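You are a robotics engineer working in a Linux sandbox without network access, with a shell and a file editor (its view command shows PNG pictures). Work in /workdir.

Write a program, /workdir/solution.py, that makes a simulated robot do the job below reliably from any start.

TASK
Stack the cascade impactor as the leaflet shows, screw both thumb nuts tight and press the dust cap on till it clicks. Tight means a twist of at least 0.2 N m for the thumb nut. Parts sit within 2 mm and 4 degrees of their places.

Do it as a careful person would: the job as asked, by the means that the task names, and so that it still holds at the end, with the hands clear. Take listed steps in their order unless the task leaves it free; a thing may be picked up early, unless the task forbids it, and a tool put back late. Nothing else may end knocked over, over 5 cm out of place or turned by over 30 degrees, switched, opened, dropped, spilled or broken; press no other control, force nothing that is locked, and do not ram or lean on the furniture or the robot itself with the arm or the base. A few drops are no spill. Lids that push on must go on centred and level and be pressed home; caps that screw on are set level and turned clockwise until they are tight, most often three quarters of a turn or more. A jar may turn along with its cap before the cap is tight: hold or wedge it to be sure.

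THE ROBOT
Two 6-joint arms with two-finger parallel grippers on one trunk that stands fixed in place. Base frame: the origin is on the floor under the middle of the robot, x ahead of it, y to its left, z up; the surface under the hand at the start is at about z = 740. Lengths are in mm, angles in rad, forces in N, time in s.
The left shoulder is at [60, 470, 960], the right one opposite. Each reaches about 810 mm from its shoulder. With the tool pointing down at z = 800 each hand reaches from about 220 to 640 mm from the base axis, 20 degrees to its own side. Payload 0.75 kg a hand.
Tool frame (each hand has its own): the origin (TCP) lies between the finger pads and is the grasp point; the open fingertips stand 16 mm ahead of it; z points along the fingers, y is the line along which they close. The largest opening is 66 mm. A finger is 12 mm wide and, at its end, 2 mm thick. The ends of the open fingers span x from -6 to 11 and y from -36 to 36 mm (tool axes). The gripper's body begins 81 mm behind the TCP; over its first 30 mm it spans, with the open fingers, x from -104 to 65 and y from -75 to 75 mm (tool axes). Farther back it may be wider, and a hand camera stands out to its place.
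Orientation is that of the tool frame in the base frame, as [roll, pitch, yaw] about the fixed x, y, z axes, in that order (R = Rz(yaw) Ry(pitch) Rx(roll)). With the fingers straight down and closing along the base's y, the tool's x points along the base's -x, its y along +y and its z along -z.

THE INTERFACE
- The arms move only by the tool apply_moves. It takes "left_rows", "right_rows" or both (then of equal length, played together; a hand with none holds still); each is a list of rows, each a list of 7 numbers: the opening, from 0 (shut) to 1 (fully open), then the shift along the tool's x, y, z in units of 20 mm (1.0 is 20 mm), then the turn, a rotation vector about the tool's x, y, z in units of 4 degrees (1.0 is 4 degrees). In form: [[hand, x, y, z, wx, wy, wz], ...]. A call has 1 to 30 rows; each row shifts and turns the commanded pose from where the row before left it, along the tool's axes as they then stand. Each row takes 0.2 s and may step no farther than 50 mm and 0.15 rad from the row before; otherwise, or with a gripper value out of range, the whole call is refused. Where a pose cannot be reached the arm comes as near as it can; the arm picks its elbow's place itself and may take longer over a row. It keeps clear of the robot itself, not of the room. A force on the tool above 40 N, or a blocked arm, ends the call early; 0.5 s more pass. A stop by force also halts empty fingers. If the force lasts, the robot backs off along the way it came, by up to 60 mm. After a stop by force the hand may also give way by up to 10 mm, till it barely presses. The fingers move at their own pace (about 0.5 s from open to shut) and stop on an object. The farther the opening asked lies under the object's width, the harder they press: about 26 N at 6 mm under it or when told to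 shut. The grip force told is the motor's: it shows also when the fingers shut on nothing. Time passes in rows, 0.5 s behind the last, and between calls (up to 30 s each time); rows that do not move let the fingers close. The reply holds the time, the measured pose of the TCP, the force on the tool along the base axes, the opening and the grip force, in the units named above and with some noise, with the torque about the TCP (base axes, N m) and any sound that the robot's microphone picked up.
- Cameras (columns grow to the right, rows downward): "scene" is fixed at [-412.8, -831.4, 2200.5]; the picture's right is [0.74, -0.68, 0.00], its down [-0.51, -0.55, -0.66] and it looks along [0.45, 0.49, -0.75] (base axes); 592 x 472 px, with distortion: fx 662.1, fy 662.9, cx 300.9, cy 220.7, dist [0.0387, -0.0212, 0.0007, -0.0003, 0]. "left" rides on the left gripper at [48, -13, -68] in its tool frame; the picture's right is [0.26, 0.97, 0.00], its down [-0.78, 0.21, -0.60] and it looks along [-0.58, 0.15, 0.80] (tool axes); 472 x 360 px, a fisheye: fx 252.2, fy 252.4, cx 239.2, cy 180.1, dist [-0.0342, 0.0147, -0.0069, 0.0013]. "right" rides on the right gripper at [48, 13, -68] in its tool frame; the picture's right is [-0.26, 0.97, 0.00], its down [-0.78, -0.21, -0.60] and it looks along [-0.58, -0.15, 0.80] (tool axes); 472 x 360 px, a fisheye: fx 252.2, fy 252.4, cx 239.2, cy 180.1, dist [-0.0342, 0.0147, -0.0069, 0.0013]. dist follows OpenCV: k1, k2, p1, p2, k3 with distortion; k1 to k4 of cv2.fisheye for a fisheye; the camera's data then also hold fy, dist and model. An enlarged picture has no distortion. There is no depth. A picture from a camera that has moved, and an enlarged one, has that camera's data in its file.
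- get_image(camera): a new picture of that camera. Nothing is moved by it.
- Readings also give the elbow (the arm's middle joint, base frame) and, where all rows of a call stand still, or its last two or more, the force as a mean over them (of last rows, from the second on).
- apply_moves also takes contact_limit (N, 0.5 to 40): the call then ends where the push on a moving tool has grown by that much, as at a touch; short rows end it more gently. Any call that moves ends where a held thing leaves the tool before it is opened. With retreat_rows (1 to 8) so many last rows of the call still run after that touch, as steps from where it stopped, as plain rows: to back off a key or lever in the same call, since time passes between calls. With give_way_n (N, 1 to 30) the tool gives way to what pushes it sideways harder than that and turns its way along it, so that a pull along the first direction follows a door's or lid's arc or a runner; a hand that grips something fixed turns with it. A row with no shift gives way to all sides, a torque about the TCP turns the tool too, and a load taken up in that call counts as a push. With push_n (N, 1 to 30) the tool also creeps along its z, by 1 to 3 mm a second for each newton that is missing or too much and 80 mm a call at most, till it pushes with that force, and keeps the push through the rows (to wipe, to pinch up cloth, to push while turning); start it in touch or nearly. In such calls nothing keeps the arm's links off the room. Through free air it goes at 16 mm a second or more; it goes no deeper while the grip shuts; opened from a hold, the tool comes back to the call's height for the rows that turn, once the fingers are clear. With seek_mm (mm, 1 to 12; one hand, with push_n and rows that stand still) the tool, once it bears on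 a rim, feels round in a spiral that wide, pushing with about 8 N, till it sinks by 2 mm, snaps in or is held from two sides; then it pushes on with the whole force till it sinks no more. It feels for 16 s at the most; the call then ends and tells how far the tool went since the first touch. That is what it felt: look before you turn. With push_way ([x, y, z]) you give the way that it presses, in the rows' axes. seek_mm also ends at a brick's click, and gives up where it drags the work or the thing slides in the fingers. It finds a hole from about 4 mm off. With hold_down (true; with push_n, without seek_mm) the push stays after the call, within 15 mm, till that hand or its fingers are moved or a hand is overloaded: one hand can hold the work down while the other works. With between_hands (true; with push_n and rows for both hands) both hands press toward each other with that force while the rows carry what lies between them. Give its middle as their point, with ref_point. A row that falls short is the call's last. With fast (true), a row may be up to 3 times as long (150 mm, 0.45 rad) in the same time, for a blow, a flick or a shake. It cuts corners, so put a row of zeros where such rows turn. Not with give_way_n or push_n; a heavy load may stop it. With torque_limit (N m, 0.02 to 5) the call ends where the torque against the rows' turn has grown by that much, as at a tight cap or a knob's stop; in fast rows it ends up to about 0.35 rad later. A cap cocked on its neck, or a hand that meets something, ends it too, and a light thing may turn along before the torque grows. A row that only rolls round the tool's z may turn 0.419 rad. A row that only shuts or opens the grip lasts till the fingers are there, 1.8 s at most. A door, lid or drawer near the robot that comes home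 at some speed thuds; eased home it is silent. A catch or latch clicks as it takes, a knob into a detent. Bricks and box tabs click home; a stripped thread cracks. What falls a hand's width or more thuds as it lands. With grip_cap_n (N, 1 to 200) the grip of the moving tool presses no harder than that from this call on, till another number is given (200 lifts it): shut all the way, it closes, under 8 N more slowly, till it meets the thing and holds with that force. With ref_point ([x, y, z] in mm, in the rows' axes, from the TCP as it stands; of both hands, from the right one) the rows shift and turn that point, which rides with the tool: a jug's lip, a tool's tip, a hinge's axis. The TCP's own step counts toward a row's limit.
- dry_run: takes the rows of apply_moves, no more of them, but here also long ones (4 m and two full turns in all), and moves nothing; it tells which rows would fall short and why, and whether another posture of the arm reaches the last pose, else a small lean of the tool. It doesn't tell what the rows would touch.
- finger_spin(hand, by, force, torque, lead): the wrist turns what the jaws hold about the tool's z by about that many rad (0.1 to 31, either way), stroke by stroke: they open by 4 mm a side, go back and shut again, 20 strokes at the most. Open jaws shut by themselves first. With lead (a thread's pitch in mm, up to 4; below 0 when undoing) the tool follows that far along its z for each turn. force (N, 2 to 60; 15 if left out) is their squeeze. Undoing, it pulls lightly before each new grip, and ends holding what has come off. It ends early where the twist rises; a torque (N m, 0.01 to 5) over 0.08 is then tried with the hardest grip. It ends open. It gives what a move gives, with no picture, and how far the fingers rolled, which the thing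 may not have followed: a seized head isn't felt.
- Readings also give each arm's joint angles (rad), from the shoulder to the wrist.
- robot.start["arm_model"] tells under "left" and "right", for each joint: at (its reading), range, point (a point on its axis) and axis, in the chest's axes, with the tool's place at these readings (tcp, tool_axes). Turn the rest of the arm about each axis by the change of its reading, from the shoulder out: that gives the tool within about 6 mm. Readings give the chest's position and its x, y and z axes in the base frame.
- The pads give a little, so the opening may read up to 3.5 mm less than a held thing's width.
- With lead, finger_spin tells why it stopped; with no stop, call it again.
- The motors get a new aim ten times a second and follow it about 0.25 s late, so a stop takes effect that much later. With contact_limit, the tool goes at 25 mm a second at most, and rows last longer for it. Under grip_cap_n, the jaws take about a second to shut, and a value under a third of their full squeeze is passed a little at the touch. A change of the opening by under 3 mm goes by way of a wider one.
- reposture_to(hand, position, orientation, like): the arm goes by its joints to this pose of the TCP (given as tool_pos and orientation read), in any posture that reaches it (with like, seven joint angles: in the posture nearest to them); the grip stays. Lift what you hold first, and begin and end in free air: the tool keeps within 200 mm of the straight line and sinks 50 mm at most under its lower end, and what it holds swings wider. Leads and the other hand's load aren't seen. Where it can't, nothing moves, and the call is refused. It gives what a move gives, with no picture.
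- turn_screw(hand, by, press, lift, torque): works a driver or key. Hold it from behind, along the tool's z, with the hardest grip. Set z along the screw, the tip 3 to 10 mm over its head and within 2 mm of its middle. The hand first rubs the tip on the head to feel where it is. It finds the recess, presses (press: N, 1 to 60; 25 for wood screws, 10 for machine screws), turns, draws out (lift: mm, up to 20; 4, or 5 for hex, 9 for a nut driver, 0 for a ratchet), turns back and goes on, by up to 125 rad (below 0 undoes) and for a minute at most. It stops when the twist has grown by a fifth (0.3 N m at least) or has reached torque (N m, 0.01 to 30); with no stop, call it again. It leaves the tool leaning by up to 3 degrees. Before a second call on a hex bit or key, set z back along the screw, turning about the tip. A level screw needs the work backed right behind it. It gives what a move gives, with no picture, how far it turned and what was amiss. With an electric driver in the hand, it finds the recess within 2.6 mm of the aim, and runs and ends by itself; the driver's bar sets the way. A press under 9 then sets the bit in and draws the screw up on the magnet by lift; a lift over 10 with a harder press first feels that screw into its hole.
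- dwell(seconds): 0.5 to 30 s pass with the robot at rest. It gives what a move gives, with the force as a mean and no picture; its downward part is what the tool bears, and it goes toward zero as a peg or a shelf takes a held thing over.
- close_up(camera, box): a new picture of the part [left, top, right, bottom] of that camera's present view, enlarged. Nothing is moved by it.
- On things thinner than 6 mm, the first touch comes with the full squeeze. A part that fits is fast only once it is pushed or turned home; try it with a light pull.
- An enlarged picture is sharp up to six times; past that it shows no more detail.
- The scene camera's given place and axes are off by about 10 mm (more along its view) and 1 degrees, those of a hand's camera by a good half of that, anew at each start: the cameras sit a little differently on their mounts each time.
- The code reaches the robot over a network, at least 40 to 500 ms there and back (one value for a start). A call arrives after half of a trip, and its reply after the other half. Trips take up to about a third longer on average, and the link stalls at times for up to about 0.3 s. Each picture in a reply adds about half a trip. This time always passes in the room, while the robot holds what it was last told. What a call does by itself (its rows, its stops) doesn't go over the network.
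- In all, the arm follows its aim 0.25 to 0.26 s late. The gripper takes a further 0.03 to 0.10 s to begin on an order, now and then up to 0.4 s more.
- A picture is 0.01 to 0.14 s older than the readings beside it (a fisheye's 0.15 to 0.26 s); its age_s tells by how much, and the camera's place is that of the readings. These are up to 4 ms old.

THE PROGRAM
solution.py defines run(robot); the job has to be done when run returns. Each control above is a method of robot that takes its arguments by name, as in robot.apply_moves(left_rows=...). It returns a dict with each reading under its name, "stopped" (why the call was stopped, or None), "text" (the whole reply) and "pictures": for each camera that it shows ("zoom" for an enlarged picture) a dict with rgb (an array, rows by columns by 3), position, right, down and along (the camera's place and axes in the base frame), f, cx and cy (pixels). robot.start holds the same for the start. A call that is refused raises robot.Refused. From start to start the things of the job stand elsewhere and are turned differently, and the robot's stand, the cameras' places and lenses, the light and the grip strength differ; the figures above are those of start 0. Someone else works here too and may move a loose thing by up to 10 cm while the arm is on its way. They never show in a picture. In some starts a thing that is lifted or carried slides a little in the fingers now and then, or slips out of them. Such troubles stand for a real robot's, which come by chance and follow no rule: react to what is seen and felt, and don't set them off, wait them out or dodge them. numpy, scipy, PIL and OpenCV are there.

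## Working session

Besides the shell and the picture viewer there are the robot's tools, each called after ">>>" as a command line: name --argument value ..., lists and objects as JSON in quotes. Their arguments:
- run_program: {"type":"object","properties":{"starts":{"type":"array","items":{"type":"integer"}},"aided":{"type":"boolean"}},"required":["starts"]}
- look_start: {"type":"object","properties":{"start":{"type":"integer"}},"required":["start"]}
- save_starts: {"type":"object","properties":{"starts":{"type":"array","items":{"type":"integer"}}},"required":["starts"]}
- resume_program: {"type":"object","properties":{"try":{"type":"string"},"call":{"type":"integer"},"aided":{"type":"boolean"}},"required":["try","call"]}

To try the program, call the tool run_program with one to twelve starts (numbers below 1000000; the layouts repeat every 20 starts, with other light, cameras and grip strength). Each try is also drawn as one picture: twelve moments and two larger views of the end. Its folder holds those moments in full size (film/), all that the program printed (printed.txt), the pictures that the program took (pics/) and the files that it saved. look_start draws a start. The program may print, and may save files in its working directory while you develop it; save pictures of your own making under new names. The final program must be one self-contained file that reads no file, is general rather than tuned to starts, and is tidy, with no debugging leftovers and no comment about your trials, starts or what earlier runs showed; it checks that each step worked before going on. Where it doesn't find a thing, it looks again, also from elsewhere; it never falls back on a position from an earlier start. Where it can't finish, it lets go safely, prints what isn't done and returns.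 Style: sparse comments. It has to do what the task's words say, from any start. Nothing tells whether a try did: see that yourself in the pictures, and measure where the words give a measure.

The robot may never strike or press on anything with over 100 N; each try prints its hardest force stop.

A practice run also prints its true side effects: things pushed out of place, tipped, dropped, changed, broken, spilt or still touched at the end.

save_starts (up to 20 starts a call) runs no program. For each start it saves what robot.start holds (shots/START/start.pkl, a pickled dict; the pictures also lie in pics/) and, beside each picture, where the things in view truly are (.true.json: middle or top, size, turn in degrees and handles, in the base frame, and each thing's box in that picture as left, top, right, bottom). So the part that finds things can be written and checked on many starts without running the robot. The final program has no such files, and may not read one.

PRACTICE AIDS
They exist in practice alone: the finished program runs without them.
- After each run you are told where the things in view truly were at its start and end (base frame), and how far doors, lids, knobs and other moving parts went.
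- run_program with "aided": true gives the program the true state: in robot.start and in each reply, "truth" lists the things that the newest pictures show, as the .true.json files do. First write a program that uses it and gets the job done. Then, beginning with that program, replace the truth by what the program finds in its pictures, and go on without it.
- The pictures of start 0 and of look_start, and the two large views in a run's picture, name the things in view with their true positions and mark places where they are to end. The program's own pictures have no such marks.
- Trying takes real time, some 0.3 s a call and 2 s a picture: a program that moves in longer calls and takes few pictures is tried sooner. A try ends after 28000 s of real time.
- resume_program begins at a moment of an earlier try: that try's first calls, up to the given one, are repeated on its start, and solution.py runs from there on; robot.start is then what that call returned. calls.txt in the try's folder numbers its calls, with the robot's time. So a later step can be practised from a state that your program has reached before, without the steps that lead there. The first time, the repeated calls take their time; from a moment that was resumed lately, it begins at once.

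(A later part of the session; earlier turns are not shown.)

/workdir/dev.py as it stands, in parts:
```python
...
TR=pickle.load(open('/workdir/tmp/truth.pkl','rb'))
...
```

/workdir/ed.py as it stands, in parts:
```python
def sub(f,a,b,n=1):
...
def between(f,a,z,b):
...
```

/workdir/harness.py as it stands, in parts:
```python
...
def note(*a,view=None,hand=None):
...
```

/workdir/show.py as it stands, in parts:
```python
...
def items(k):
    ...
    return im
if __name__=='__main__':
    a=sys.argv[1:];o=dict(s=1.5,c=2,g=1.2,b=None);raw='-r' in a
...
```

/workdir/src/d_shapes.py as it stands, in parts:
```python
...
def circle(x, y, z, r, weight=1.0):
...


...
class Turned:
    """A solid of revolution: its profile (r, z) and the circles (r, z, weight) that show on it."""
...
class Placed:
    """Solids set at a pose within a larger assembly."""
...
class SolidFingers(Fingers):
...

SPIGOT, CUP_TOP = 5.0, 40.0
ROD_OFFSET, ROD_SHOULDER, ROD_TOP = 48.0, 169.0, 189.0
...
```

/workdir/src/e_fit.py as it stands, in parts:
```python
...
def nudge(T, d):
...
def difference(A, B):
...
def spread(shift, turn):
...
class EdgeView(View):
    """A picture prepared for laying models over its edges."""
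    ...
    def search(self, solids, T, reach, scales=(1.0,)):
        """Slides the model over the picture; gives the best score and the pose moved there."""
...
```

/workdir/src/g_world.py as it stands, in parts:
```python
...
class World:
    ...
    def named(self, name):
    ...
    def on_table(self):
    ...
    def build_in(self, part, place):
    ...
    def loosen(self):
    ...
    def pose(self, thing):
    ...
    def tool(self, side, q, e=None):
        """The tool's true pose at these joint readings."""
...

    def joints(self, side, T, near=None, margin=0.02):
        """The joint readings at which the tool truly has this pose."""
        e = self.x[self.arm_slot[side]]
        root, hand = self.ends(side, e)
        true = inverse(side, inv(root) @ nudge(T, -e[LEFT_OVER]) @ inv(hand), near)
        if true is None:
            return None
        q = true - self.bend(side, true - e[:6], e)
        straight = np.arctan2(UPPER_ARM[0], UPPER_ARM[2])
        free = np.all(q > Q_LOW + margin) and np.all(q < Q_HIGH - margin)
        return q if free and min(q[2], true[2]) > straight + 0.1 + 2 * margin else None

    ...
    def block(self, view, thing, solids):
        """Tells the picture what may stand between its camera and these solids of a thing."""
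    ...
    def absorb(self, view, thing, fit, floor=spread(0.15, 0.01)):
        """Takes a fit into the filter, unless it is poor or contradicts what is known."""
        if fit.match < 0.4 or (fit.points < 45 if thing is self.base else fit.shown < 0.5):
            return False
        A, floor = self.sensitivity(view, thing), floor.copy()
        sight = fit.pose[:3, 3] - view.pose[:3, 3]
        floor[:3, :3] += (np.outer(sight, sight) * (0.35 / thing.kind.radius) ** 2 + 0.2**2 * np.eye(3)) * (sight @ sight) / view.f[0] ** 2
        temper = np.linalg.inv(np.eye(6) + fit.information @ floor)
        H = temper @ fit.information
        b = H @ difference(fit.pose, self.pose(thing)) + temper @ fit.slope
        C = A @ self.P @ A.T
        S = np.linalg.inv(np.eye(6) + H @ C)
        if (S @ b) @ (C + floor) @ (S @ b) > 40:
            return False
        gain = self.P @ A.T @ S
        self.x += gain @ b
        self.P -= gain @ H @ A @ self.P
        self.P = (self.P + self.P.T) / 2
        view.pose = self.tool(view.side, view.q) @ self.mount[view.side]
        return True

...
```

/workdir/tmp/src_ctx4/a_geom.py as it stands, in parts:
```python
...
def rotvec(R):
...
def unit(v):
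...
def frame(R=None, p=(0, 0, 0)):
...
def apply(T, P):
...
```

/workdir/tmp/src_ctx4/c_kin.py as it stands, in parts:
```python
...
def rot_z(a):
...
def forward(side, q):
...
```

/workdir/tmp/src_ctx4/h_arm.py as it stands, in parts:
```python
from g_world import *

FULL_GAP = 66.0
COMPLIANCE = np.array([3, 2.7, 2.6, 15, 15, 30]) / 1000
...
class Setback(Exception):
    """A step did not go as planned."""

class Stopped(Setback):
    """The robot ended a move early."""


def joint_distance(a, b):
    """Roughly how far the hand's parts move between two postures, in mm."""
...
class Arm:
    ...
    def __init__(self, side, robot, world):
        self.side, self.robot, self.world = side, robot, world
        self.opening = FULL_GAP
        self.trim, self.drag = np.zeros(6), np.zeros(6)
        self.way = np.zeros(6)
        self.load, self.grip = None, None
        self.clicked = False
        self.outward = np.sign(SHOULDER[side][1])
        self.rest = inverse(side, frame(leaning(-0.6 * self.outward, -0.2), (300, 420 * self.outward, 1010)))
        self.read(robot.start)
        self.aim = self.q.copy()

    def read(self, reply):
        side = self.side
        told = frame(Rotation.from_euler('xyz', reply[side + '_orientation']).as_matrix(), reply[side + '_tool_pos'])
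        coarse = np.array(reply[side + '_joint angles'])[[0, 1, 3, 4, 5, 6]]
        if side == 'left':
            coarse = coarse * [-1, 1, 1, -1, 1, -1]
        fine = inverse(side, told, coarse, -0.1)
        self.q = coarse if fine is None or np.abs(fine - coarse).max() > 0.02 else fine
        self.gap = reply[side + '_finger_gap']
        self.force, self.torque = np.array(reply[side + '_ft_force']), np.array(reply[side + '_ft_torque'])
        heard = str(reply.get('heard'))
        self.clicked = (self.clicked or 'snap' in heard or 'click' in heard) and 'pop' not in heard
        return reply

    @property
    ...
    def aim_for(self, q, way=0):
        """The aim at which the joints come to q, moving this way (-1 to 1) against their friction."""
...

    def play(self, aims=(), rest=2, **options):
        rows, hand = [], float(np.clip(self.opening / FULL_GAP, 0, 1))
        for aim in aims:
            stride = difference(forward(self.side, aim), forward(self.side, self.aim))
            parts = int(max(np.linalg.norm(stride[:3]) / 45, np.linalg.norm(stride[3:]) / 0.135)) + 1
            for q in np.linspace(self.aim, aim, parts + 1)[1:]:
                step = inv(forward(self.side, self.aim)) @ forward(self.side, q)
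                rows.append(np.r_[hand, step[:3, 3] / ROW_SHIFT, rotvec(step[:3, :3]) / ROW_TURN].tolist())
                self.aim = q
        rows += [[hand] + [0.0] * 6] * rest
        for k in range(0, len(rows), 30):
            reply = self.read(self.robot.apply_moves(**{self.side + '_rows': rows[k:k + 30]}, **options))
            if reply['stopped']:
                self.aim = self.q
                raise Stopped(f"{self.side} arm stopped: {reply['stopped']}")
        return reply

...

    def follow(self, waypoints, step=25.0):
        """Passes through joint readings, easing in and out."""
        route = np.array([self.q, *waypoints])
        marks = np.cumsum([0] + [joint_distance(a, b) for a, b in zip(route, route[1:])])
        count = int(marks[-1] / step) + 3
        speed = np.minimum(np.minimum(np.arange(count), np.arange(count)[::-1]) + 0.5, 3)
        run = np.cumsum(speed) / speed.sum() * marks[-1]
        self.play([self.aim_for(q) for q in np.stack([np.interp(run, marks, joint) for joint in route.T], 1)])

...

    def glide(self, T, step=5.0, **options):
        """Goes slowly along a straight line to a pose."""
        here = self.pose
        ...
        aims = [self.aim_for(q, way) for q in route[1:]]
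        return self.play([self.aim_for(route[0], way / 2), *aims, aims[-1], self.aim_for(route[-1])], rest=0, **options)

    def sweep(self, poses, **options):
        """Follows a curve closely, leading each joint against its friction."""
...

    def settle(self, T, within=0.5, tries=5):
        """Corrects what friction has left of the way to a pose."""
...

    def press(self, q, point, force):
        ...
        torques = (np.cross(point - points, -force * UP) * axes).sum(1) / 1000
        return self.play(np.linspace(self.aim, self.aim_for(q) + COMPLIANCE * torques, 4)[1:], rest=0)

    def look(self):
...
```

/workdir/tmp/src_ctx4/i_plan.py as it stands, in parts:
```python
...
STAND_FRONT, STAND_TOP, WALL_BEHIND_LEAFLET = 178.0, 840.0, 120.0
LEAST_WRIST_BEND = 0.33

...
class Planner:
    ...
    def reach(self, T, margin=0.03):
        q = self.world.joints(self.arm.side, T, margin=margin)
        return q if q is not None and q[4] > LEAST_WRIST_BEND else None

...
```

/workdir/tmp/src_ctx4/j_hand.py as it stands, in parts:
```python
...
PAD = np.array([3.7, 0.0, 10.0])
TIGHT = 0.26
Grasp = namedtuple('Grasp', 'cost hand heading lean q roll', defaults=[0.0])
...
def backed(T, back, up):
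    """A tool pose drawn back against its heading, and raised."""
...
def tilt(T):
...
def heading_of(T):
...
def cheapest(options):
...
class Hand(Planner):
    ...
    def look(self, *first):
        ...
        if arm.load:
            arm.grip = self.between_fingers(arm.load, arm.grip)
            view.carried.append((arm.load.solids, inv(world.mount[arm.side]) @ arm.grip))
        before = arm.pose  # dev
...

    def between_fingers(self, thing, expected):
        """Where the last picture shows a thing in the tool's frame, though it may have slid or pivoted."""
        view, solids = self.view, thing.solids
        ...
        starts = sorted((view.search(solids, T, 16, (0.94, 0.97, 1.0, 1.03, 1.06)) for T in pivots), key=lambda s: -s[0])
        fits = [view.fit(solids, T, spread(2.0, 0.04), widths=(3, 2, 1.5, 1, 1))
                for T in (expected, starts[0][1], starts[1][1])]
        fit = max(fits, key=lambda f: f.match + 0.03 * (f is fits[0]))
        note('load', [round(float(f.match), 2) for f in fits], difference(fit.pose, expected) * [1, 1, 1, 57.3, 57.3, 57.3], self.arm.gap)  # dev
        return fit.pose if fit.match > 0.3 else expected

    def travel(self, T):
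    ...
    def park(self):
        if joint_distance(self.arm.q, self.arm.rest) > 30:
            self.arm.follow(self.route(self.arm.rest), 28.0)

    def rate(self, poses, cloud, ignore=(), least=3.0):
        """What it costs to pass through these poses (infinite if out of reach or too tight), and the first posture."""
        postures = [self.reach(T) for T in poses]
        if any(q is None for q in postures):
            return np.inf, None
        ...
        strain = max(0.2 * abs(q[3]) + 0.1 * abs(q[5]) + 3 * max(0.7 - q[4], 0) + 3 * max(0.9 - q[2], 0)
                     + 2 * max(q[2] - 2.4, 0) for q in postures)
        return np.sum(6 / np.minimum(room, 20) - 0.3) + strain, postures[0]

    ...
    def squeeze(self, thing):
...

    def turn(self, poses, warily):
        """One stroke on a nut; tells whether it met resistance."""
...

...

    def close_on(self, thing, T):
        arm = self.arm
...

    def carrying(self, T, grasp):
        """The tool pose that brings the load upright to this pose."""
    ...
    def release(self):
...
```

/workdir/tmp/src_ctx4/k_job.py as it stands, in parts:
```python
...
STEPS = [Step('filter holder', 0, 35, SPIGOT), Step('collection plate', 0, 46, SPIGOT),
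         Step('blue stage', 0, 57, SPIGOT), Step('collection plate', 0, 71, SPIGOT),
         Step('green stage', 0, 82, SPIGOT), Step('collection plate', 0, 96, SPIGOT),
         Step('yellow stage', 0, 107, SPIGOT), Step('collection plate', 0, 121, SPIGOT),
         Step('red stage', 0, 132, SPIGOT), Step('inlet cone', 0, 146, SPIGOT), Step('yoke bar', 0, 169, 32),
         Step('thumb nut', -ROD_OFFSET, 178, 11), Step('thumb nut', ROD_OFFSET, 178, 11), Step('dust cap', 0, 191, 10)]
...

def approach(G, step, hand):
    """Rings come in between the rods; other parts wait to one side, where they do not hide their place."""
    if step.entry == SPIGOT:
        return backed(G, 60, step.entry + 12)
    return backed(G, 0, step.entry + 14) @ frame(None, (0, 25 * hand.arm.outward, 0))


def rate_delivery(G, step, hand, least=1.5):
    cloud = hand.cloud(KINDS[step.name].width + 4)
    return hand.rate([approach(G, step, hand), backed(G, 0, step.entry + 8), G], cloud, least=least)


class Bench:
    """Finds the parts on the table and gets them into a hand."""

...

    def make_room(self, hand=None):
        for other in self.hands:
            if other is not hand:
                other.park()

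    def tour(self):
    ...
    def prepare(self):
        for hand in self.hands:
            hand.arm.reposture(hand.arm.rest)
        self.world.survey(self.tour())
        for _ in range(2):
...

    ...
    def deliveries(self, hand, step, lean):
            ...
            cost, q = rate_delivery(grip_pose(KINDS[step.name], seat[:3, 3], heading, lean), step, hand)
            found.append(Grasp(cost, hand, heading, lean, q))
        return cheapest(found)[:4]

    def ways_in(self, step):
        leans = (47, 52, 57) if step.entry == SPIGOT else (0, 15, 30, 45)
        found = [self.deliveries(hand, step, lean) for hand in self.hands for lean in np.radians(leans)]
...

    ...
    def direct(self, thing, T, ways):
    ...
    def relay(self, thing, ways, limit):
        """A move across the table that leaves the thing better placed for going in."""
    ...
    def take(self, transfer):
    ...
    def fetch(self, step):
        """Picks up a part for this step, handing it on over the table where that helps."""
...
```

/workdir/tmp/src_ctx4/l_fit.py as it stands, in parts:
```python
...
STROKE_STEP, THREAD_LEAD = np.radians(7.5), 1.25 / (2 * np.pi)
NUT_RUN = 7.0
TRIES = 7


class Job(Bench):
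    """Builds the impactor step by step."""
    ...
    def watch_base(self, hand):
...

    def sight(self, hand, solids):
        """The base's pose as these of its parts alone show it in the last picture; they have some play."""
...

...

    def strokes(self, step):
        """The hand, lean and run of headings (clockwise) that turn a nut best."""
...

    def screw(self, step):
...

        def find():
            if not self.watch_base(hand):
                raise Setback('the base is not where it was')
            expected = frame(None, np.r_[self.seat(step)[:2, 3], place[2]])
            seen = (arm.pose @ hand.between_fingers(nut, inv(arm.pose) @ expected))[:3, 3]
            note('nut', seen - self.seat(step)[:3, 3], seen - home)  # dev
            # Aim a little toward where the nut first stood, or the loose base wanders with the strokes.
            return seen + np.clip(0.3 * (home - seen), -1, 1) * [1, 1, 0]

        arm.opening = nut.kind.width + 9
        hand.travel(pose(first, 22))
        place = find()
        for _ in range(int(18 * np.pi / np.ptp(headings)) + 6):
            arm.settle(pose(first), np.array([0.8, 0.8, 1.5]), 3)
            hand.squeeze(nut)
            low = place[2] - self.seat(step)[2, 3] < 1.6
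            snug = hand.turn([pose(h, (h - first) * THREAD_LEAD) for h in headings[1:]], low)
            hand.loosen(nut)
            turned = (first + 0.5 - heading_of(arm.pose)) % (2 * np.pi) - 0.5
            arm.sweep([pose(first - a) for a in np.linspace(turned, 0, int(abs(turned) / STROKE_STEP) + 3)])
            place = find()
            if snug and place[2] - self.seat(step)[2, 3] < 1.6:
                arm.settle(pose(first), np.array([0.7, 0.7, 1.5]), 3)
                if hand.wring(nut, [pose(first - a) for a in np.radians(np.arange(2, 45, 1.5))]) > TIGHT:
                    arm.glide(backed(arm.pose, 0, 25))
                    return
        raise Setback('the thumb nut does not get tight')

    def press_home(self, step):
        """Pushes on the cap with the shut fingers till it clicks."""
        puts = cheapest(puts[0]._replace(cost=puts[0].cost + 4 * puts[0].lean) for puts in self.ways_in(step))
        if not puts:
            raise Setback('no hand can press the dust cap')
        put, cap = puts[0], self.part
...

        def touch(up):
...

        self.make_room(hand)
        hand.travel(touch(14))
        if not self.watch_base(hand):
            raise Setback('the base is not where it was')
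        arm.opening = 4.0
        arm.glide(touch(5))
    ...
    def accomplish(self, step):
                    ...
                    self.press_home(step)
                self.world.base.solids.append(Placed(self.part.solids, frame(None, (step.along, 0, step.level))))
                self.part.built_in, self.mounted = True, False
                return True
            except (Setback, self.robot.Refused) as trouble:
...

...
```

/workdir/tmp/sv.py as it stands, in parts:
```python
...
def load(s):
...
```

View /workdir/tmp/a.png

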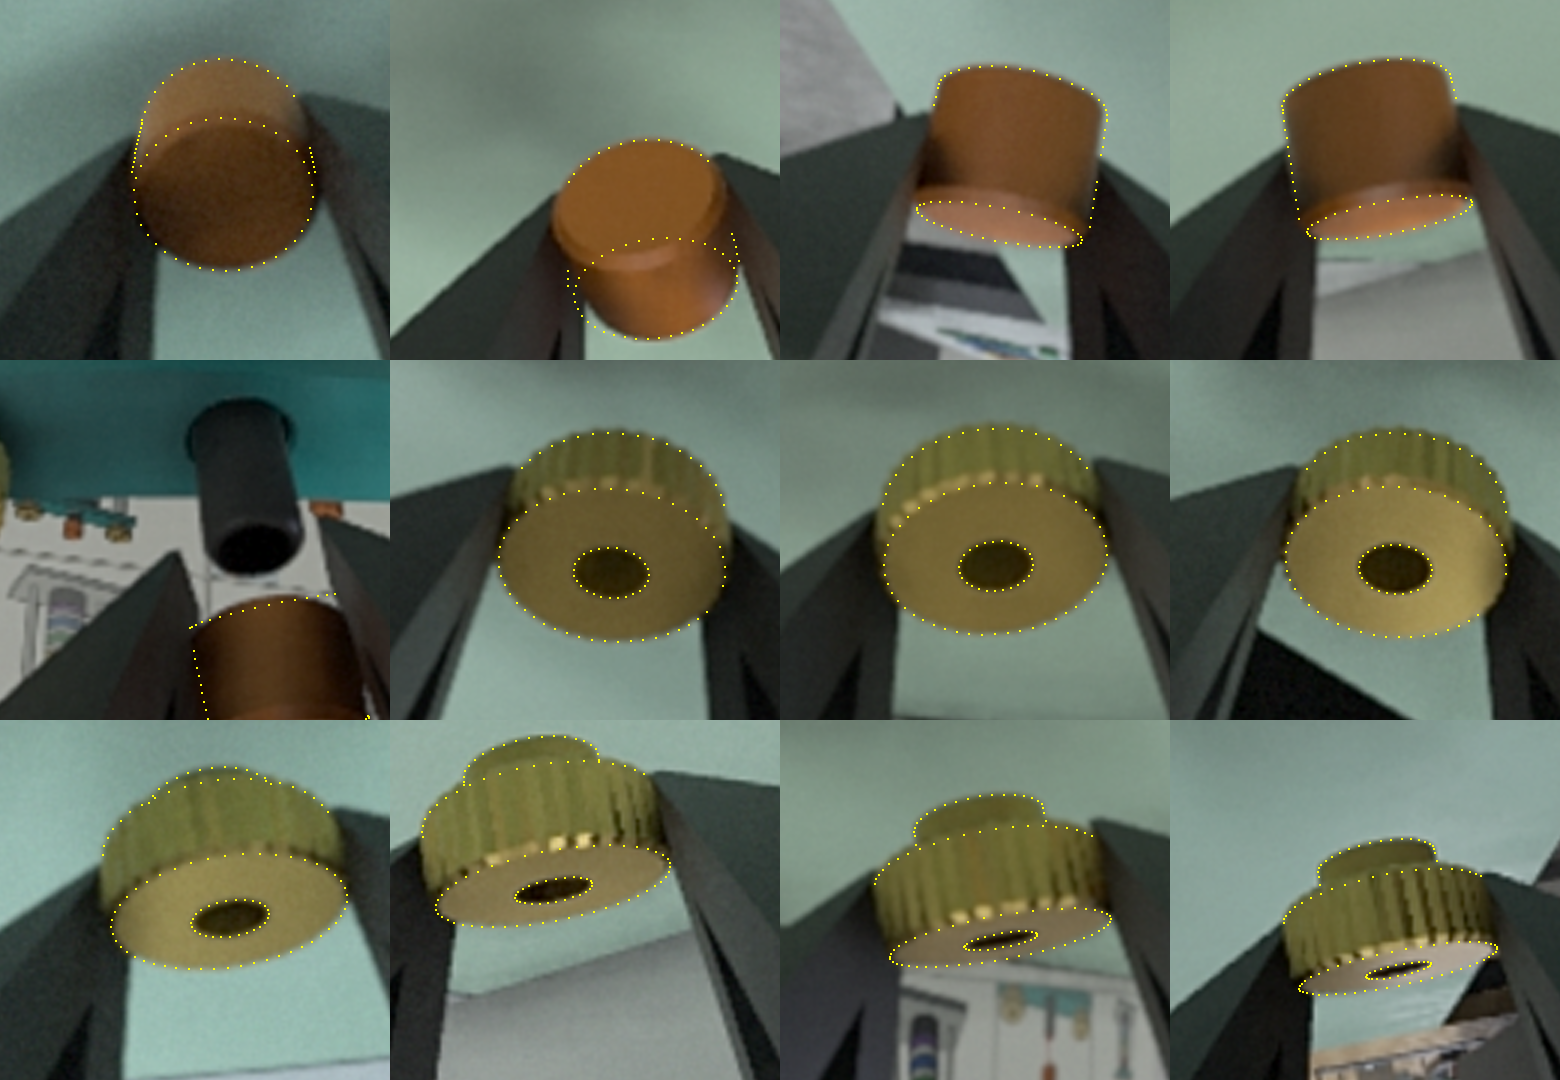

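```bash
cd /workdir && diff -rq src tmp/src_ctx4 | grep -v pycache; diff tmp/src_ctx4/d_shapes.py src/d_shapes.py; cat ed.py; ls tmp/nm.* tmp/rp.py
```

```text
Files src/d_shapes.py and tmp/src_ctx4/d_shapes.py differ
Files src/e_fit.py and tmp/src_ctx4/e_fit.py differ
Files src/g_world.py and tmp/src_ctx4/g_world.py differ
173,175c173,175
<     'nut': [Turned([(4.3, 0), (7.9, 0), (7.9, 5.8), (13.4, 5.8), (13.4, 14.2), (12.6, 15), (4.3, 15)],
<                    [(13.2, 14.5, 1), (4.3, 15, 1.5), (13.4, 6.1, 0.7)])],
<     'cap': [Turned([(0, 0), (10, 0), (10, 13.8), (8.8, 15), (0, 15)], [(10, 0, 1), (9.7, 14.2, 1)])],
---
>     'nut': [Turned([(4.3, 0), (7.9, 0), (7.9, 5.8), (13.4, 5.8), (13.3, 14.2), (12.6, 15), (4.3, 15)],
>                    [(13.0, 14.96, 1), (4.3, 15, 1.5), (13.4, 6.1, 0.7), (7.9, 0, 1)])],
>     'cap': [Turned([(0, 0), (10, 0), (10, 13.8), (8.8, 15), (0, 15)], [(10, 0, 1), (9.4, 14.96, 1)])],
def sub(f,a,b,n=1):
    f=[g for g in __import__('glob').glob('/workdir/src/'+f+'_*.py')][0] if len(f)==1 else f
    s=open(f).read();assert s.count(a)>=1,(f,a);assert n!=1 or s.count(a)==1,(f,a,s.count(a));open(f,'w').write(s.replace(a,b))
def between(f,a,z,b):
    "replaces from the start of a up to the start of z"
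    f=__import__('glob').glob('/workdir/src/'+f+'_*.py')[0]
    s=open(f).read();assert s.count(a)==1,(a,s.count(a));i=s.index(a);j=s.index(z,i);open(f,'w').write(s[:i]+b+s[j:])
tmp/nm.pkl
tmp/nm.py
tmp/rp.py
```

```bash
cd /workdir && cat > tmp/nm2.py <<'E'
import sys,glob,re;sys.path[:0]=['/workdir/src','/workdir']
from show import *
import collections
D=[x for x in pickle.load(open('tmp/nm.pkl','rb')) if not (x[0].startswith('019') and x[1]>440)]
V=[]
for d,n,name,pic,mount,gap,g in D:
    v=EdgeView(pic);v.pose=mount;v.blockers=[([SolidFingers(gap)],inv(mount))];V.append((name,v,g))
def test(name,circles):
    so=[Turned(KINDS[name].solids[0].profile,circles)];o=collections.defaultdict(list)
    for nm,v,g in V:
        if nm!=name:continue
        T=v.search(so,g,8)[1];f=v.fit(so,T,spread(5.,.04),widths=(2,1.5,1,1,1,1));ray=unit(apply(g,(0,0,9))-v.pose[:3,3])
        o[round((180-np.degrees(tilt(g)))/15)*15].append(((apply(f.pose,(0,0,9))-apply(g,(0,0,9)))@ray,f.match))
    print(circles,' | '.join(f'{k}: {np.mean(x,0)[0]:.1f}±{np.std(x,0)[0]:.1f} m{np.mean(x,0)[1]:.2f}' for k,x in sorted(o.items())))
for r in (13.0,12.8,12.65):
    for lo in ((13.4,6.1,.7),(13.3,6.3,.7)):test('thumb nut',[(r,14.96,1),(4.3,15,1.5),lo,(7.9,0,1)])
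for c in ([(9.7,14.2,1)],[(9.4,14.96,1)],[(9.9,13.9,.6),(9,14.96,.6)],[(9.9,13.9,.6),(9.3,14.96,.6)],[(9.8,14.2,.7),(9.2,15.1,.4)]):
    test('dust cap',[(10,0,1)]+c)
E
export OMP_NUM_THREADS=1; python tmp/nm2.py
```

```text
[(13.0, 14.96, 1), (4.3, 15, 1.5), (13.4, 6.1, 0.7), (7.9, 0, 1)] 0: -0.2±0.2 m0.83 | 15: 1.9±0.5 m0.80 | 30: 0.2±1.5 m0.77 | 45: -0.2±0.5 m0.70
[(13.0, 14.96, 1), (4.3, 15, 1.5), (13.3, 6.3, 0.7), (7.9, 0, 1)] 0: 0.6±0.0 m0.78 | 15: 2.1±0.4 m0.78 | 30: 0.2±1.4 m0.75 | 45: -0.1±0.5 m0.68
[(12.8, 14.96, 1), (4.3, 15, 1.5), (13.4, 6.1, 0.7), (7.9, 0, 1)] 0: -0.7±0.0 m0.86 | 15: 0.4±0.6 m0.84 | 30: -0.4±0.8 m0.80 | 45: -0.2±0.5 m0.73
[(12.8, 14.96, 1), (4.3, 15, 1.5), (13.3, 6.3, 0.7), (7.9, 0, 1)] 0: -0.6±0.2 m0.83 | 15: 0.8±0.4 m0.81 | 30: -0.3±0.8 m0.78 | 45: -0.2±0.5 m0.71
[(12.65, 14.96, 1), (4.3, 15, 1.5), (13.4, 6.1, 0.7), (7.9, 0, 1)] 0: -1.1±0.1 m0.86 | 15: -0.2±0.5 m0.85 | 30: -0.6±0.6 m0.82 | 45: -0.2±0.5 m0.73
[(12.65, 14.96, 1), (4.3, 15, 1.5), (13.3, 6.3, 0.7), (7.9, 0, 1)] 0: -1.3±0.1 m0.85 | 15: -0.4±0.6 m0.83 | 30: -0.7±0.6 m0.79 | 45: -0.2±0.5 m0.71
[(10, 0, 1), (9.7, 14.2, 1)] 0: -1.1±0.0 m0.74 | 15: -1.3±0.0 m0.80 | 45: 0.5±0.6 m0.81
[(10, 0, 1), (9.4, 14.96, 1)] 0: 0.1±0.4 m0.62 | 15: -0.2±0.0 m0.75 | 45: -1.6±0.5 m0.73
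[(10, 0, 1), (9.9, 13.9, 0.6), (9, 14.96, 0.6)] 0: -0.6±0.2 m0.73 | 15: -0.9±0.0 m0.78 | 45: -1.1±0.2 m0.79
[(10, 0, 1), (9.9, 13.9, 0.6), (9.3, 14.96, 0.6)] 0: -0.6±0.0 m0.67 | 15: -0.4±0.0 m0.74 | 45: -0.8±0.2 m0.74
[(10, 0, 1), (9.8, 14.2, 0.7), (9.2, 15.1, 0.4)] 0: -0.6±0.0 m0.71 | 15: -0.6±0.1 m0.74 | 45: -0.0±0.3 m0.76
```

```bash
cd /workdir && python - <<'E'
from ed import *
sub('d',"(13.0, 14.96, 1)","(12.8, 14.96, 1)")
sub('d',"""(0, 15)], [(10, 0, 1), (9.4, 14.96, 1)])],""","""(0, 15)],
                   [(10, 0, 1), (9.8, 14.2, 0.7), (9.2, 15.1, 0.4)])],""")
sub('d',"SPIGOT, CUP_TOP = 5.0, 40.0","SPIGOT, CUP_TOP, TUBE_TOP = 5.0, 40.0, 201.0")

between('h','    def play(self','    def follow','''    def play(self, aims=(), rest=2):
        rows, hand = [], float(np.clip(self.opening / FULL_GAP, 0, 1))
        for aim in aims:
            stride = difference(forward(self.side, aim), forward(self.side, self.aim))
            parts = int(max(np.linalg.norm(stride[:3]) / 45, np.linalg.norm(stride[3:]) / 0.135)) + 1
            for q in np.linspace(self.aim, aim, parts + 1)[1:]:
                step = inv(forward(self.side, self.aim)) @ forward(self.side, q)
                rows.append(np.r_[hand, step[:3, 3] / ROW_SHIFT, rotvec(step[:3, :3]) / ROW_TURN].tolist())
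                self.aim = q
        rows += [[hand] + [0.0] * 6] * rest
        for k in range(0, len(rows), 30):
            reply = self.robot.apply_moves(**{self.side + '_rows': rows[k:k + 30]})
            self.read(reply)
            if reply['stopped']:
                self.aim = self.q
                raise Setback(f"{self.side} arm: {reply['stopped']}")

    def reposture(self, aim):
        """Commands a posture outright; this also undoes the drift that rows add up to."""
        T = forward(self.side, aim)
        self.read(self.robot.reposture_to(hand=self.side, position=T[:3, 3].tolist(),
                                          orientation=Rotation.from_matrix(T[:3, :3]).as_euler('xyz').tolist(),
                                          like=np.insert(aim * self.signs, 2, 0.0).tolist()))
        self.aim = aim

    def lead(self, route, rest=0):
        """Passes through joint readings, leading each joint against its friction."""
        ways = np.clip(np.gradient([self.q, *route], axis=0)[1:] / 0.001, -1, 1)
        aims = [self.aim_for(q, way) for q, way in zip(route, ways)]
        self.play([*aims, aims[-1], self.aim_for(route[-1])], rest)

''')
sub('h','''"""Passes through joint readings, easing in and out."""''','''"""Travels through joint waypoints, easing in and out."""''')
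sub('h',"self.play([self.aim_for(q) for q in np.stack([np.interp(run, marks, joint) for joint in route.T], 1)])","self.lead(np.stack([np.interp(run, marks, joint) for joint in route.T], 1), rest=1)")
between('h','    def sweep','    def settle','''    def sweep(self, poses):
        route = [self.q]
        for T in poses:
            route.append(self.joints(T, route[-1]))
        self.lead(route[1:])

''')
sub('h',"def glide(self, T, step=5.0, **options):","def glide(self, T, step=5.0):")
sub('h',"return self.play([self.aim_for(route[0], way / 2), *aims, aims[-1], self.aim_for(route[-1])], rest=0, **options)","self.play([self.aim_for(route[0], way / 2), *aims, aims[-1], self.aim_for(route[-1])], rest=0)")
sub('h',"return self.play(np.linspace(self.aim, self.aim_for(q)","self.play(np.linspace(self.aim, self.aim_for(q)")
sub('h','''class Stopped(Setback):
    """The robot ended a move early."""


''','')
sub('h','''[[0, 1, 3, 4, 5, 6]]
        if side == 'left':
            coarse = coarse * [-1, 1, 1, -1, 1, -1]
''','''[[0, 1, 3, 4, 5, 6]] * self.signs
''')
sub('h','''        self.rest = inverse''','''        self.signs = np.array([-1, 1, 1, -1, 1, -1]) if side == 'left' else np.ones(6)
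        self.rest = inverse''')
sub('h',"""and 'pop' not in heard
        return reply
""","""and 'pop' not in heard
""")

sub('i',"LEAST_WRIST_BEND = 0.33","LEAST_WRIST_BEND = 0.24")
sub('i',"q[4] > LEAST_WRIST_BEND else","q[4] > LEAST_WRIST_BEND + 3 * margin else")

sub('j',"TIGHT = 0.26","SNUG, TIGHT = 0.18, 0.22")
sub('j','''            arm.grip = self.between_fingers(arm.load, arm.grip)
''','''            seen = self.between_fingers(arm.load, arm.grip)
            arm.grip = arm.grip if seen is None else seen
''')
sub('j','''though it may have slid or pivoted."""''','''though it may have slid or pivoted; else None."""''')
sub('j',"spread(2.0, 0.04), widths","spread(1.3, 0.04), widths")
sub('j',"f.match + 0.03 * (f is fits[0]))","f.match + 0.02 * (f is fits[0]) - 0.01 * np.linalg.norm((f.pose - expected)[:3, 3]))")
sub('j',"return fit.pose if fit.match > 0.3 else expected","return fit.pose if fit.match > 0.3 else None")
between('j','    def rate(self','        if any(q is None','''    def rate(self, poses, cloud, ignore=(), least=3.0, margin=0.03):
        """What it costs to pass through these poses (infinite if out of reach or too tight), and the first posture."""
        postures = [self.reach(T, margin) for T in poses]
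''')
sub('j',"+ 2 * max(q[2] - 2.4, 0) for q in postures)","+ 25 * max(0.68 - q[2], 0) + 2 * max(q[2] - 2.4, 0) for q in postures)")
between('j','    def turn(self','    def close_on','''    def turn(self, nut, poses, warily):
        """One stroke on a nut; tells whether it met resistance."""
        self.squeeze(nut)
        for part in np.array_split(poses, len(poses) // 3 if warily else 1):
            self.arm.sweep(part)
            note('turned', self.arm.force, self.arm.torque * 100)  # dev
            if warily and self.arm.torque[2] > SNUG:
                return True
        return False

    def wring(self, nut, poses):
        """Turns in small steps, at first empty to feel the wrist's own friction; gives the twist reached beyond that."""
        arm, felt = self.arm, []
        for T in poses:
            if len(felt) == 2:
                self.squeeze(nut)
            arm.play([arm.aim_for(arm.joints(T))], rest=0)
            felt.append(arm.torque[2])
            twist = np.mean(np.sort(felt)[-2:]) - max(np.mean(felt[:2]), 0.03)
            if twist > TIGHT + 0.1 and len(felt) > 5:
                break
        note('wring', np.array(felt) * 100)  # dev
        return twist

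''')

between('k','def approach','class Bench','''def approach(G, step, hand):
    """Rings come in between the rods; other parts wait to one side, where they do not hide their place."""
    if step.entry == SPIGOT:
        return backed(G, 62, step.entry + 14)
    return backed(G, 0, TUBE_TOP + 13 - step.level) @ frame(None, (0, 25 * hand.arm.outward, 0))


def rate_delivery(G, step, hand, least=1.5, margin=0.03):
    cloud = hand.cloud(KINDS[step.name].width + 4)
    return hand.rate([approach(G, step, hand), backed(G, 0, step.entry + 9), G], cloud, (), least, margin)


''')
sub('k',"found.append(Grasp(cost, hand, heading, lean, q))","found.append(Grasp(cost + 6 * lean**2 * (step.entry != SPIGOT), hand, heading, lean, q))")
sub('k',"(0, 15, 30, 45)","(0, 12, 24, 35, 45)")

between('l','    def sight(self','    def strokes','''    def find_base(self, hand):
        if not self.watch_base(hand):
            raise Setback('the base is not where it was')
        return hand.view

    def sight(self, step, views, solids):
        """A part's seat as these of the base's solids alone show it in the pictures, and whether they showed."""
        world, seen = self.world, False
        T, slack = world.pose(world.base), spread((1.0, 1.0, 0.5), (0.0003, 0.0003, 0.007))
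        for view in views:
            view.pose = world.camera(view)
            world.block(view, world.base, solids)
            fit = view.fit(solids, T, slack, widths=(4, 3, 2, 1.5, 1, 1))
            note('sight', round(fit.match, 2), fit.points, difference(fit.pose, world.pose(world.base)) * [1, 1, 1, 1e3, 1e3, 1e3])  # dev
            if fit.match > 0.38:
                T, seen = fit.pose, True
                slack = np.linalg.inv(np.linalg.inv(slack) + fit.information) + spread(0.2, 0.0003)
        return T @ frame(None, (step.along, 0, step.level)), seen

    def come_near(self, step, put):
        """Brings the load beside its place; gives the pictures taken there, for a peg from two sides."""
        hand, arm, views = put.hand, put.hand.arm, []

        def near():
            return approach(hand.carrying(self.seat(step), put), step, hand)

        if step.entry != SPIGOT:
            cloud = hand.cloud(arm.gap, arm.load, arm.grip)
            for x, y, z in SECOND_LOOKS:
                far = near() @ frame(None, (x, y * arm.outward, z))
                if hand.rate([far, near()], cloud, least=7.0)[0] < 9:
                    hand.travel(far)
                    views += [hand.view for seen in [self.watch_base(hand)] if seen]
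                    break
        hand.travel(near())
        if not self.watch_base(hand) and not views:
            raise Setback('the base is not where it was')
        if rate_delivery(hand.carrying(self.seat(step), put), step, hand, 0.3, 0.0)[0] == np.inf:
            raise Setback(f'the {step.name} has slid too far in the fingers')
        if arm.pose[2, 3] < near()[2, 3] - 4:
            arm.glide(near())
        return views + [hand.view]

    def lower(self, put, seat, start, end):
        """Lines the load up just above `start` and lowers it to `end`; tells how high above the seat it stays."""
        hand, arm = put.hand, put.hand.arm
        G = hand.carrying(seat, put)
        arm.glide(backed(G, 0, start + 2.5))
        arm.settle(backed(G, 0, start + 2.5), np.array([0.6, 0.6, 2.0]))
        note('above', difference(arm.pose, G) * [1, 1, 1, 1e3, 1e3, 1e3], arm.force)  # dev
        arm.glide(backed(G, 0, end), 2.0)
        note('down', difference(arm.pose, G) * [1, 1, 1, 1e3, 1e3, 1e3], arm.force)  # dev
        return (arm.pose @ arm.grip)[2, 3] - seat[2, 3]

    def stack(self, step, put):
        """Sets a ring into the one below. Rings have play, so each is drawn toward the base's axis."""
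        hand, arm, world = put.hand, put.hand.arm, self.world
        views = self.come_near(step, put)
        for _ in range(4):
            arm.glide(backed(hand.carrying(self.seat(step), put), 0, step.entry + 9), 6.0)
            self.watch_base(hand)
            views.append(hand.view)
            mouth, seen = self.sight(step, views, world.rings[-1:] or world.rigid)
            if not seen:
                raise Setback('the top of the stack is not in sight')
            to_axis = difference(self.sight(step, views, world.rigid)[0], mouth) * [1, 1, 0, 0, 0, 0]
            height = self.lower(put, nudge(mouth, np.clip(to_axis, -0.6, 0.6)), step.entry, -1)
            if height < step.entry - 1.3:
                centred = hand.carrying(nudge(mouth, np.clip(to_axis, -1.5, 1.5)), put)
                arm.settle(backed(centred, 0, height - 0.5), np.array([0.9, 0.9, 4.0]), 2)
                note('centred', to_axis[:2], difference(arm.pose, centred)[:3])  # dev
                return
            views = []
        raise Setback(f'the {step.name} does not go in')

    def slip_over(self, step, put, pegs):
        """Brings the load down over pegs: (solids, height at which the load meets them, how far it must go on)."""
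        hand, arm = put.hand, put.hand.arm
        for ahead in (0, 0, 1.5, -1.5):
            views, shift = self.come_near(step, put), frame(None, ahead * rot_z(put.heading)[:, 0])
            seats = [shift @ self.sight(step, views, solids)[0] for solids, _, _ in pegs]
            arm.glide(backed(hand.carrying(seats[0], put), 0, step.entry + 8))
            if all(self.lower(put, seat, top, top - depth - 5.5) < top - depth for seat, (_, top, depth) in zip(seats, pegs)):
                return seats[-1]
            arm.glide(backed(hand.carrying(seats[0], put), 0, TUBE_TOP + 10 - step.level), 3.0)
        raise Setback(f'the {step.name} does not go on')

    def insert(self, step, put):
        tube = self.world.rings[-1:]
        if step.name == 'yoke bar':
            seat = self.slip_over(step, put, [(tube, step.entry, 3), (RODS, ROD_TOP - step.level, 3)])
            put.hand.arm.glide(backed(put.hand.carrying(seat, put), 0, 1), 3.0)
        elif step.name == 'thumb nut':
            self.slip_over(step, put, [([RODS[step.along > 0]], step.entry, 2.2)])
        elif step.name == 'dust cap':
            self.slip_over(step, put, [(tube, step.entry, 4)])
        else:
            self.stack(step, put)

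    def mount(self, step):
        """Puts a part in its place and lets go; takes it up again where it is seen to sit high or askew."""
        put = self.fetch(step)
        hand, arm = put.hand, put.hand.arm
        self.part = arm.load
        for other in self.hands:
            other.arm.clicked = False
        for _ in range(3):
            self.insert(step, put)
            away = backed(hand.carrying(self.seat(step), put), 60 * (step.entry == SPIGOT), step.entry + 14)
            self.mounted = True
            hand.release()
            self.watch_base(hand)
            seen = hand.between_fingers(self.part, arm.grip)
            if seen is None:
                raise Setback(f'the {step.name} is not seen in its place')
            T = arm.pose @ seen
            x, y, z = (inv(self.seat(step)) @ T)[:3, 3] - NUT_RUN * (step.name == 'thumb nut') * UP
            note('seat', (inv(self.seat(step)) @ T)[:3, 3], np.degrees(T[:2, 2]))  # dev
            if z < 2 + 1.5 * (step.name == 'dust cap') and np.hypot(x, y) < 4.5 and tilt(T) < 0.02 + 0.8 / self.part.kind.radius:
                arm.glide(away, 8.0)
                return
            hand.close_on(self.part, T)
            self.mounted = False
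            arm.glide(backed(arm.pose, 0, step.entry + 12), 3.0)
            hand.look()
        raise Setback(f'the {step.name} does not sit in its place')

''')
between('l','        def find():','    def press_home','''        def find():
            self.find_base(hand)
            expected = frame(None, np.r_[self.seat(step)[:2, 3], place[2]])
            seen = hand.between_fingers(nut, inv(arm.pose) @ expected)
            if seen is None:
                raise Setback('the thumb nut is not seen on its stud')
            seen = (arm.pose @ seen)[:3, 3]
            note('nut', seen - self.seat(step)[:3, 3], seen - home, arm.trim * 1e3)  # dev
            # Aim a little toward where the nut first stood, or the loose base wanders with the strokes.
            return seen + np.clip(0.3 * (home - seen), -1, 1) * [1, 1, 0]

        arm.opening = nut.kind.width + 9
        hand.travel(pose(first, 22))
        place, snug, proofs = find(), False, 0
        for _ in range(int(16 * np.pi / np.ptp(headings)) + 8):
            arm.reposture(arm.aim)
            arm.settle(pose(first), np.array([0.8, 0.8, 1.5]), 3)
            if snug:
                twist = hand.wring(nut, [pose(first - a) for a in np.radians(np.arange(3, 43, 3))])
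                snug, proofs = twist > SNUG - 0.06, (proofs + 1) * (twist > TIGHT)
            else:
                low = place[2] - self.seat(step)[2, 3] < 2.2
                snug = hand.turn(nut, [pose(h, (h - first) * THREAD_LEAD) for h in headings[1:]], low)
            hand.loosen(nut)
            if proofs == 2:
                arm.glide(backed(arm.pose, 0, 25))
                return
            turned = (first + 0.5 - heading_of(arm.pose)) % (2 * np.pi) - 0.5
            arm.sweep([pose(first - a) for a in np.linspace(turned, 0, int(abs(turned) / STROKE_STEP) + 3)])
            place = find()
        raise Setback('the thumb nut does not get tight')

''')
sub('l',"cheapest(puts[0]._replace(cost=puts[0].cost + 4 * puts[0].lean) for puts in self.ways_in(step))","cheapest(puts[0] for puts in self.ways_in(step))")
sub('l','''        hand.travel(touch(14))
        if not self.watch_base(hand):
            raise Setback('the base is not where it was')
''','''        hand.travel(touch(14))
        self.find_base(hand)
''')
sub('l','''            hand.arm.reposture(hand.arm.rest)
        for thing''','''            hand.arm.trim = np.zeros(6)
            hand.arm.reposture(hand.arm.rest)
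        for thing''')
sub('l','''                self.world.base.solids.append(Placed(self.part.solids, frame(None, (step.along, 0, step.level))))
                self.part.built_in, self.mounted = True, False
''','''                self.world.build_in(self.part, (step.along, 0, step.level))
                self.mounted = False
''')
sub('l','TRIES = 7','''TRIES = 7
# Shifts of the tool (y outward) for a second view of a peg, best first.
SECOND_LOOKS = [(0, 45, -55), (20, 45, -35), (20, 35, -15), (30, 0, -45), (-25, 0, -25), (30, 0, -10)]''')
sub('g','''    def joints(self, side, T''','''    def camera(self, view):
        return self.tool(view.side, view.q) @ self.mount[view.side]

    def joints(self, side, T''')
sub('g',"view.pose = self.tool(view.side, view.q) @ self.mount[view.side]","view.pose = self.camera(view)",2)
sub('j','''            self.arm.follow(self.route(self.arm.rest), 28.0)
''','''            self.arm.follow(self.route(self.arm.rest), 28.0)
        self.arm.reposture(self.arm.aim)
''')
E
grep -n "reposture" src/*.py
```

```text
src/h_arm.py:72:    def reposture(self, aim):
src/h_arm.py:75:        self.read(self.robot.reposture_to(hand=self.side, position=T[:3, 3].tolist(),
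src/j_hand.py:84:        self.arm.reposture(self.arm.aim)
src/k_job.py:75:            hand.arm.reposture(hand.arm.rest)
src/l_fit.py:197:            arm.reposture(arm.aim)
src/l_fit.py:253:            hand.arm.reposture(hand.arm.rest)
```

```bash
cd /workdir && python - <<'E'
from ed import *
sub('j','''        self.arm.reposture(self.arm.aim)
''','')
sub('h','''        """Commands a posture outright; this also undoes the drift that rows add up to."""
''','')
sub('h','''    def lead(self''','''    def resync(self):
        """Commands the present aim outright, which undoes the drift that many rows add up to."""
        with suppress(self.robot.Refused):
            self.reposture(self.aim)

    def lead(self''')
sub('h','from g_world import *\n','from g_world import *\nfrom contextlib import suppress\n')
sub('l','arm.reposture(arm.aim)','arm.resync()')
sub('k','''            if other is not hand:
                other.park()
''','''            if other is hand:
                hand.arm.resync()
            else:
                other.park()
''')
E
cat > tmp/pl.py <<'E'
# offline planning test on true layouts
import sys,time;sys.path.insert(0,'/workdir')
from dev import *
from l_fit import *
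class Fake:
    def __init__(s,k):s.start=pickle.load(open(f'/workdir/shots/{k}/start.pkl','rb'))
def make(k,seed=0):
    job=Job(Fake(k));W=job.world;free=list(W.things);np.random.default_rng(seed).shuffle(free)
    for u in TR[k]:
        T=frame(rot_z(np.radians(u['yaw'])),(*u['centre'][:2],TABLE))
        if u['name']=='leaflet':W.leaflet=T@frame(rot_z(np.pi/2))@frame(None,(-57.5,0,0));continue
        t=[t for t in free if t.name.split()[-1]==u['name'].split()[-1]][0];free.remove(t);W.put(t,T,1)
    return job
if __name__=='__main__':
  for k in map(int,sys.argv[1:]):
    job=make(k);W=job.world;out=[];t0=time.time()
    for step in STEPS:
        ways=job.ways_in(step);things=[t for t in W.named(step.name) if t in W.on_table()]
        if not things:out.append('none');continue
        plans=cheapest(t for thing in things for t in job.direct(thing,W.pose(thing),ways));tag=''
        for thing in things if ways else []:
            r=job.relay(thing,ways,plans[0].cost-4 if plans else np.inf)
            if r:
                tag=f'[{r[0].take.hand.arm.side[0]}{r[0].cost:.0f}]';W.put(thing,r[1],1);plans=job.direct(thing,W.pose(thing),job.ways_in(step));break
        if plans:
            p=plans[0];out.append(f'{tag}{p.take.hand.arm.side[0].upper()}{np.degrees(p.put.lean):.0f}:{p.cost:.0f}');t=p.thing
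        else:out.append(f'FAIL{len(ways)}');t=things[0]
        t.loose=False
        if 'nut' in step.name:
            s=job.strokes(step);out.append(f'<{np.degrees(s.lean):.0f}/{np.degrees(np.ptp(s.heading)):.0f}>')
        W.build_in(t,(step.along,0,step.level))
    print(k,W.x[W.base.slot].round(0)[:2],' '.join(out),round(time.time()-t0),flush=True)
E
export OMP_NUM_THREADS=1; (python tmp/pl.py 0 1 2 3 4 5 6 7 8 9 > tmp/o1 2>&1 & python tmp/pl.py 10 11 12 13 14 15 16 17 18 19 > tmp/o2 2>&1; wait); cat tmp/o1 tmp/o2
```

```text
0 [441.  63.] R57:8 R57:6 R57:5 L52:6 L47:6 L52:7 L52:5 [l0]L47:7 [r0]R52:5 L52:5 L35:9 R45:8 <0/150> R24:5 <20/120> R35:6 18
1 [396. -98.] R57:7 L57:5 R57:5 L57:6 L57:5 R57:6 [l1]L57:6 L47:8 R57:5 L47:5 R0:5 R0:2 <0/150> R0:3 <0/150> R0:2 16
2 [378.  24.] [r7]L57:8 L57:9 [r3]L57:7 [l1]L57:8 L57:9 L57:8 L57:9 R47:7 R47:6 L47:7 [l2]L0:4 R24:4 <10/150> R12:3 <0/150> L12:2 16
3 [434. -97.] R52:6 R52:6 R52:6 L57:7 [l0]L57:7 [l1]R47:6 [l1]L57:6 [r0]R47:8 R57:5 L47:7 [r5]R12:4 R12:3 <10/150> R35:5 <0/150> R24:5 21
4 [507. -69.] R57:5 R57:6 R57:8 [l1]R47:7 L57:9 [l1]R47:7 L57:10 L57:10 R52:4 R47:5 [l0]R35:8 R24:4 <30/90> R12:2 <10/120> R24:4 11
5 [497.  -2.] R52:6 R57:5 R52:6 L57:5 L57:5 R57:6 L57:5 L57:6 R52:5 L47:5 R35:11 R35:7 <30/120> R24:4 <20/90> R35:6 9
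6 [506.  61.] R57:7 L57:5 R57:7 L52:5 L57:4 R57:6 L57:5 L47:6 R52:6 L57:5 [l1]L24:5 [r1]L35:5 <30/68> R35:6 <10/150> R45:7 11
7 [422.  72.] R52:8 L57:6 R57:6 L57:6 L47:6 L57:6 L57:5 R57:6 R57:6 L47:5 [l6]L0:4 R24:5 <0/150> R35:8 <20/150> L24:3 13
8 [415. -28.] R57:8 L57:5 R52:5 R52:5 L57:5 L52:6 L57:7 L47:8 R47:5 L47:5 R24:6 R0:2 <0/150> R24:5 <10/120> R12:3 14
9 [403. -23.] R52:6 L52:6 R52:5 L52:6 L57:5 R47:7 L57:5 [l0]L47:6 R47:6 R47:5 R12:8 R0:2 <0/150> R24:4 <10/150> R12:3 19
10 [460. -80.] R52:6 L57:7 R57:5 L57:7 L57:7 L57:7 L57:7 R52:8 R47:5 L52:6 R12:5 R12:4 <20/120> R0:2 <0/150> R12:3 10
11 [393. -24.] R57:5 R52:6 [r1]R57:5 L52:6 L57:11 L52:7 L57:6 L47:7 R52:6 L47:6 R0:6 R12:3 <0/150> R35:6 <0/150> R12:4 14
12 [423. -27.] R57:6 R57:6 R57:6 L57:6 L57:5 L57:5 L57:5 L57:6 L52:4 [l1]L47:5 R12:5 R24:4 <20/90> R12:3 <0/150> R12:3 14
13 [410.  20.] R57:5 L52:5 R52:6 L57:5 L57:6 L57:5 L57:6 R52:6 R47:7 L57:6 L24:7 L35:5 <0/150> FAIL9 <10/150> R24:5 19
14 [404.  26.] R57:7 R57:6 R52:8 L47:7 L57:6 L57:9 [l1]L57:7 [l1]L57:7 R57:6 L47:5 L12:3 L0:2 <0/150> L24:3 <20/120> R24:4 21
15 [454. -31.] R57:5 R57:6 R57:5 L57:7 L57:6 L57:7 L57:6 R47:8 [r0]R47:6 L52:7 L35:8 R24:4 <20/120> R35:5 <10/150> L24:5 13
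16 [ 423. -100.] R52:5 [l0]R57:6 R57:5 [l1]R52:6 [l1]R52:5 [l1]R52:6 [l2]R52:5 [l1]R47:6 R52:4 L47:6 R24:5 R0:2 <0/150> R12:3 <10/150> R0:2 21
17 [479. -62.] R52:6 R57:5 R52:6 L57:6 L57:5 L52:7 L57:6 L57:6 R57:5 L52:5 R24:7 R24:3 <30/90> R12:3 <0/150> R12:4 11
18 [517.   1.] R57:6 R57:5 R47:6 L57:5 L57:5 L57:5 L52:6 L57:6 R52:4 L57:5 L45:11 L35:5 <30/90> R24:5 <30/90> R35:6 9
19 [434. -11.] R57:5 L57:5 R52:5 L57:5 L57:6 R57:6 [l2]L57:5 L52:8 R57:5 L57:5 R24:7 L24:3 <10/120> R12:3 <10/150> L45:8 14
```

```bash
cd /workdir && export OMP_NUM_THREADS=1 && cat > tmp/l13.py <<'E'
import sys;sys.path[:0]=['/workdir','/workdir/tmp']
from pl import *
import matplotlib;matplotlib.use('Agg');import matplotlib.pyplot as plt
E
python - <<'E'
import sys;sys.path[:0]=['/workdir','/workdir/tmp']
from pl import *
job=make(13);W=job.world
im=np.full((560,1100,3),255,np.uint8)
def px(p):return (int(550-p[1]),int(720-p[0]))
for t in W.things:
    T=W.pose(t)
    for p in apply(T,np.vstack([s.fixed[:,:3] for s in t.solids])):cv2.circle(im,px(p),1,(0,0,0),-1)
    cv2.putText(im,t.name[:9],px(T[:3,3]+[-25,20,0]),0,.4,(255,0,0),1)
    if 'nut' in t.name or t.name=='base':print(t.name,W.x[t.slot])
cv2.line(im,px(apply(W.leaflet,(0,210,0))),px(apply(W.leaflet,(0,-210,0))),(0,0,255),2);print(W.leaflet[:3,3])
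cv2.imwrite('tmp/a.png',im)
E
```

```text
base [410.    20.    -1.57]
thumb nut [ 380.   -134.      1.54]
thumb nut [488.   -11.    -0.66]
[525.5  20.  740. ]
```

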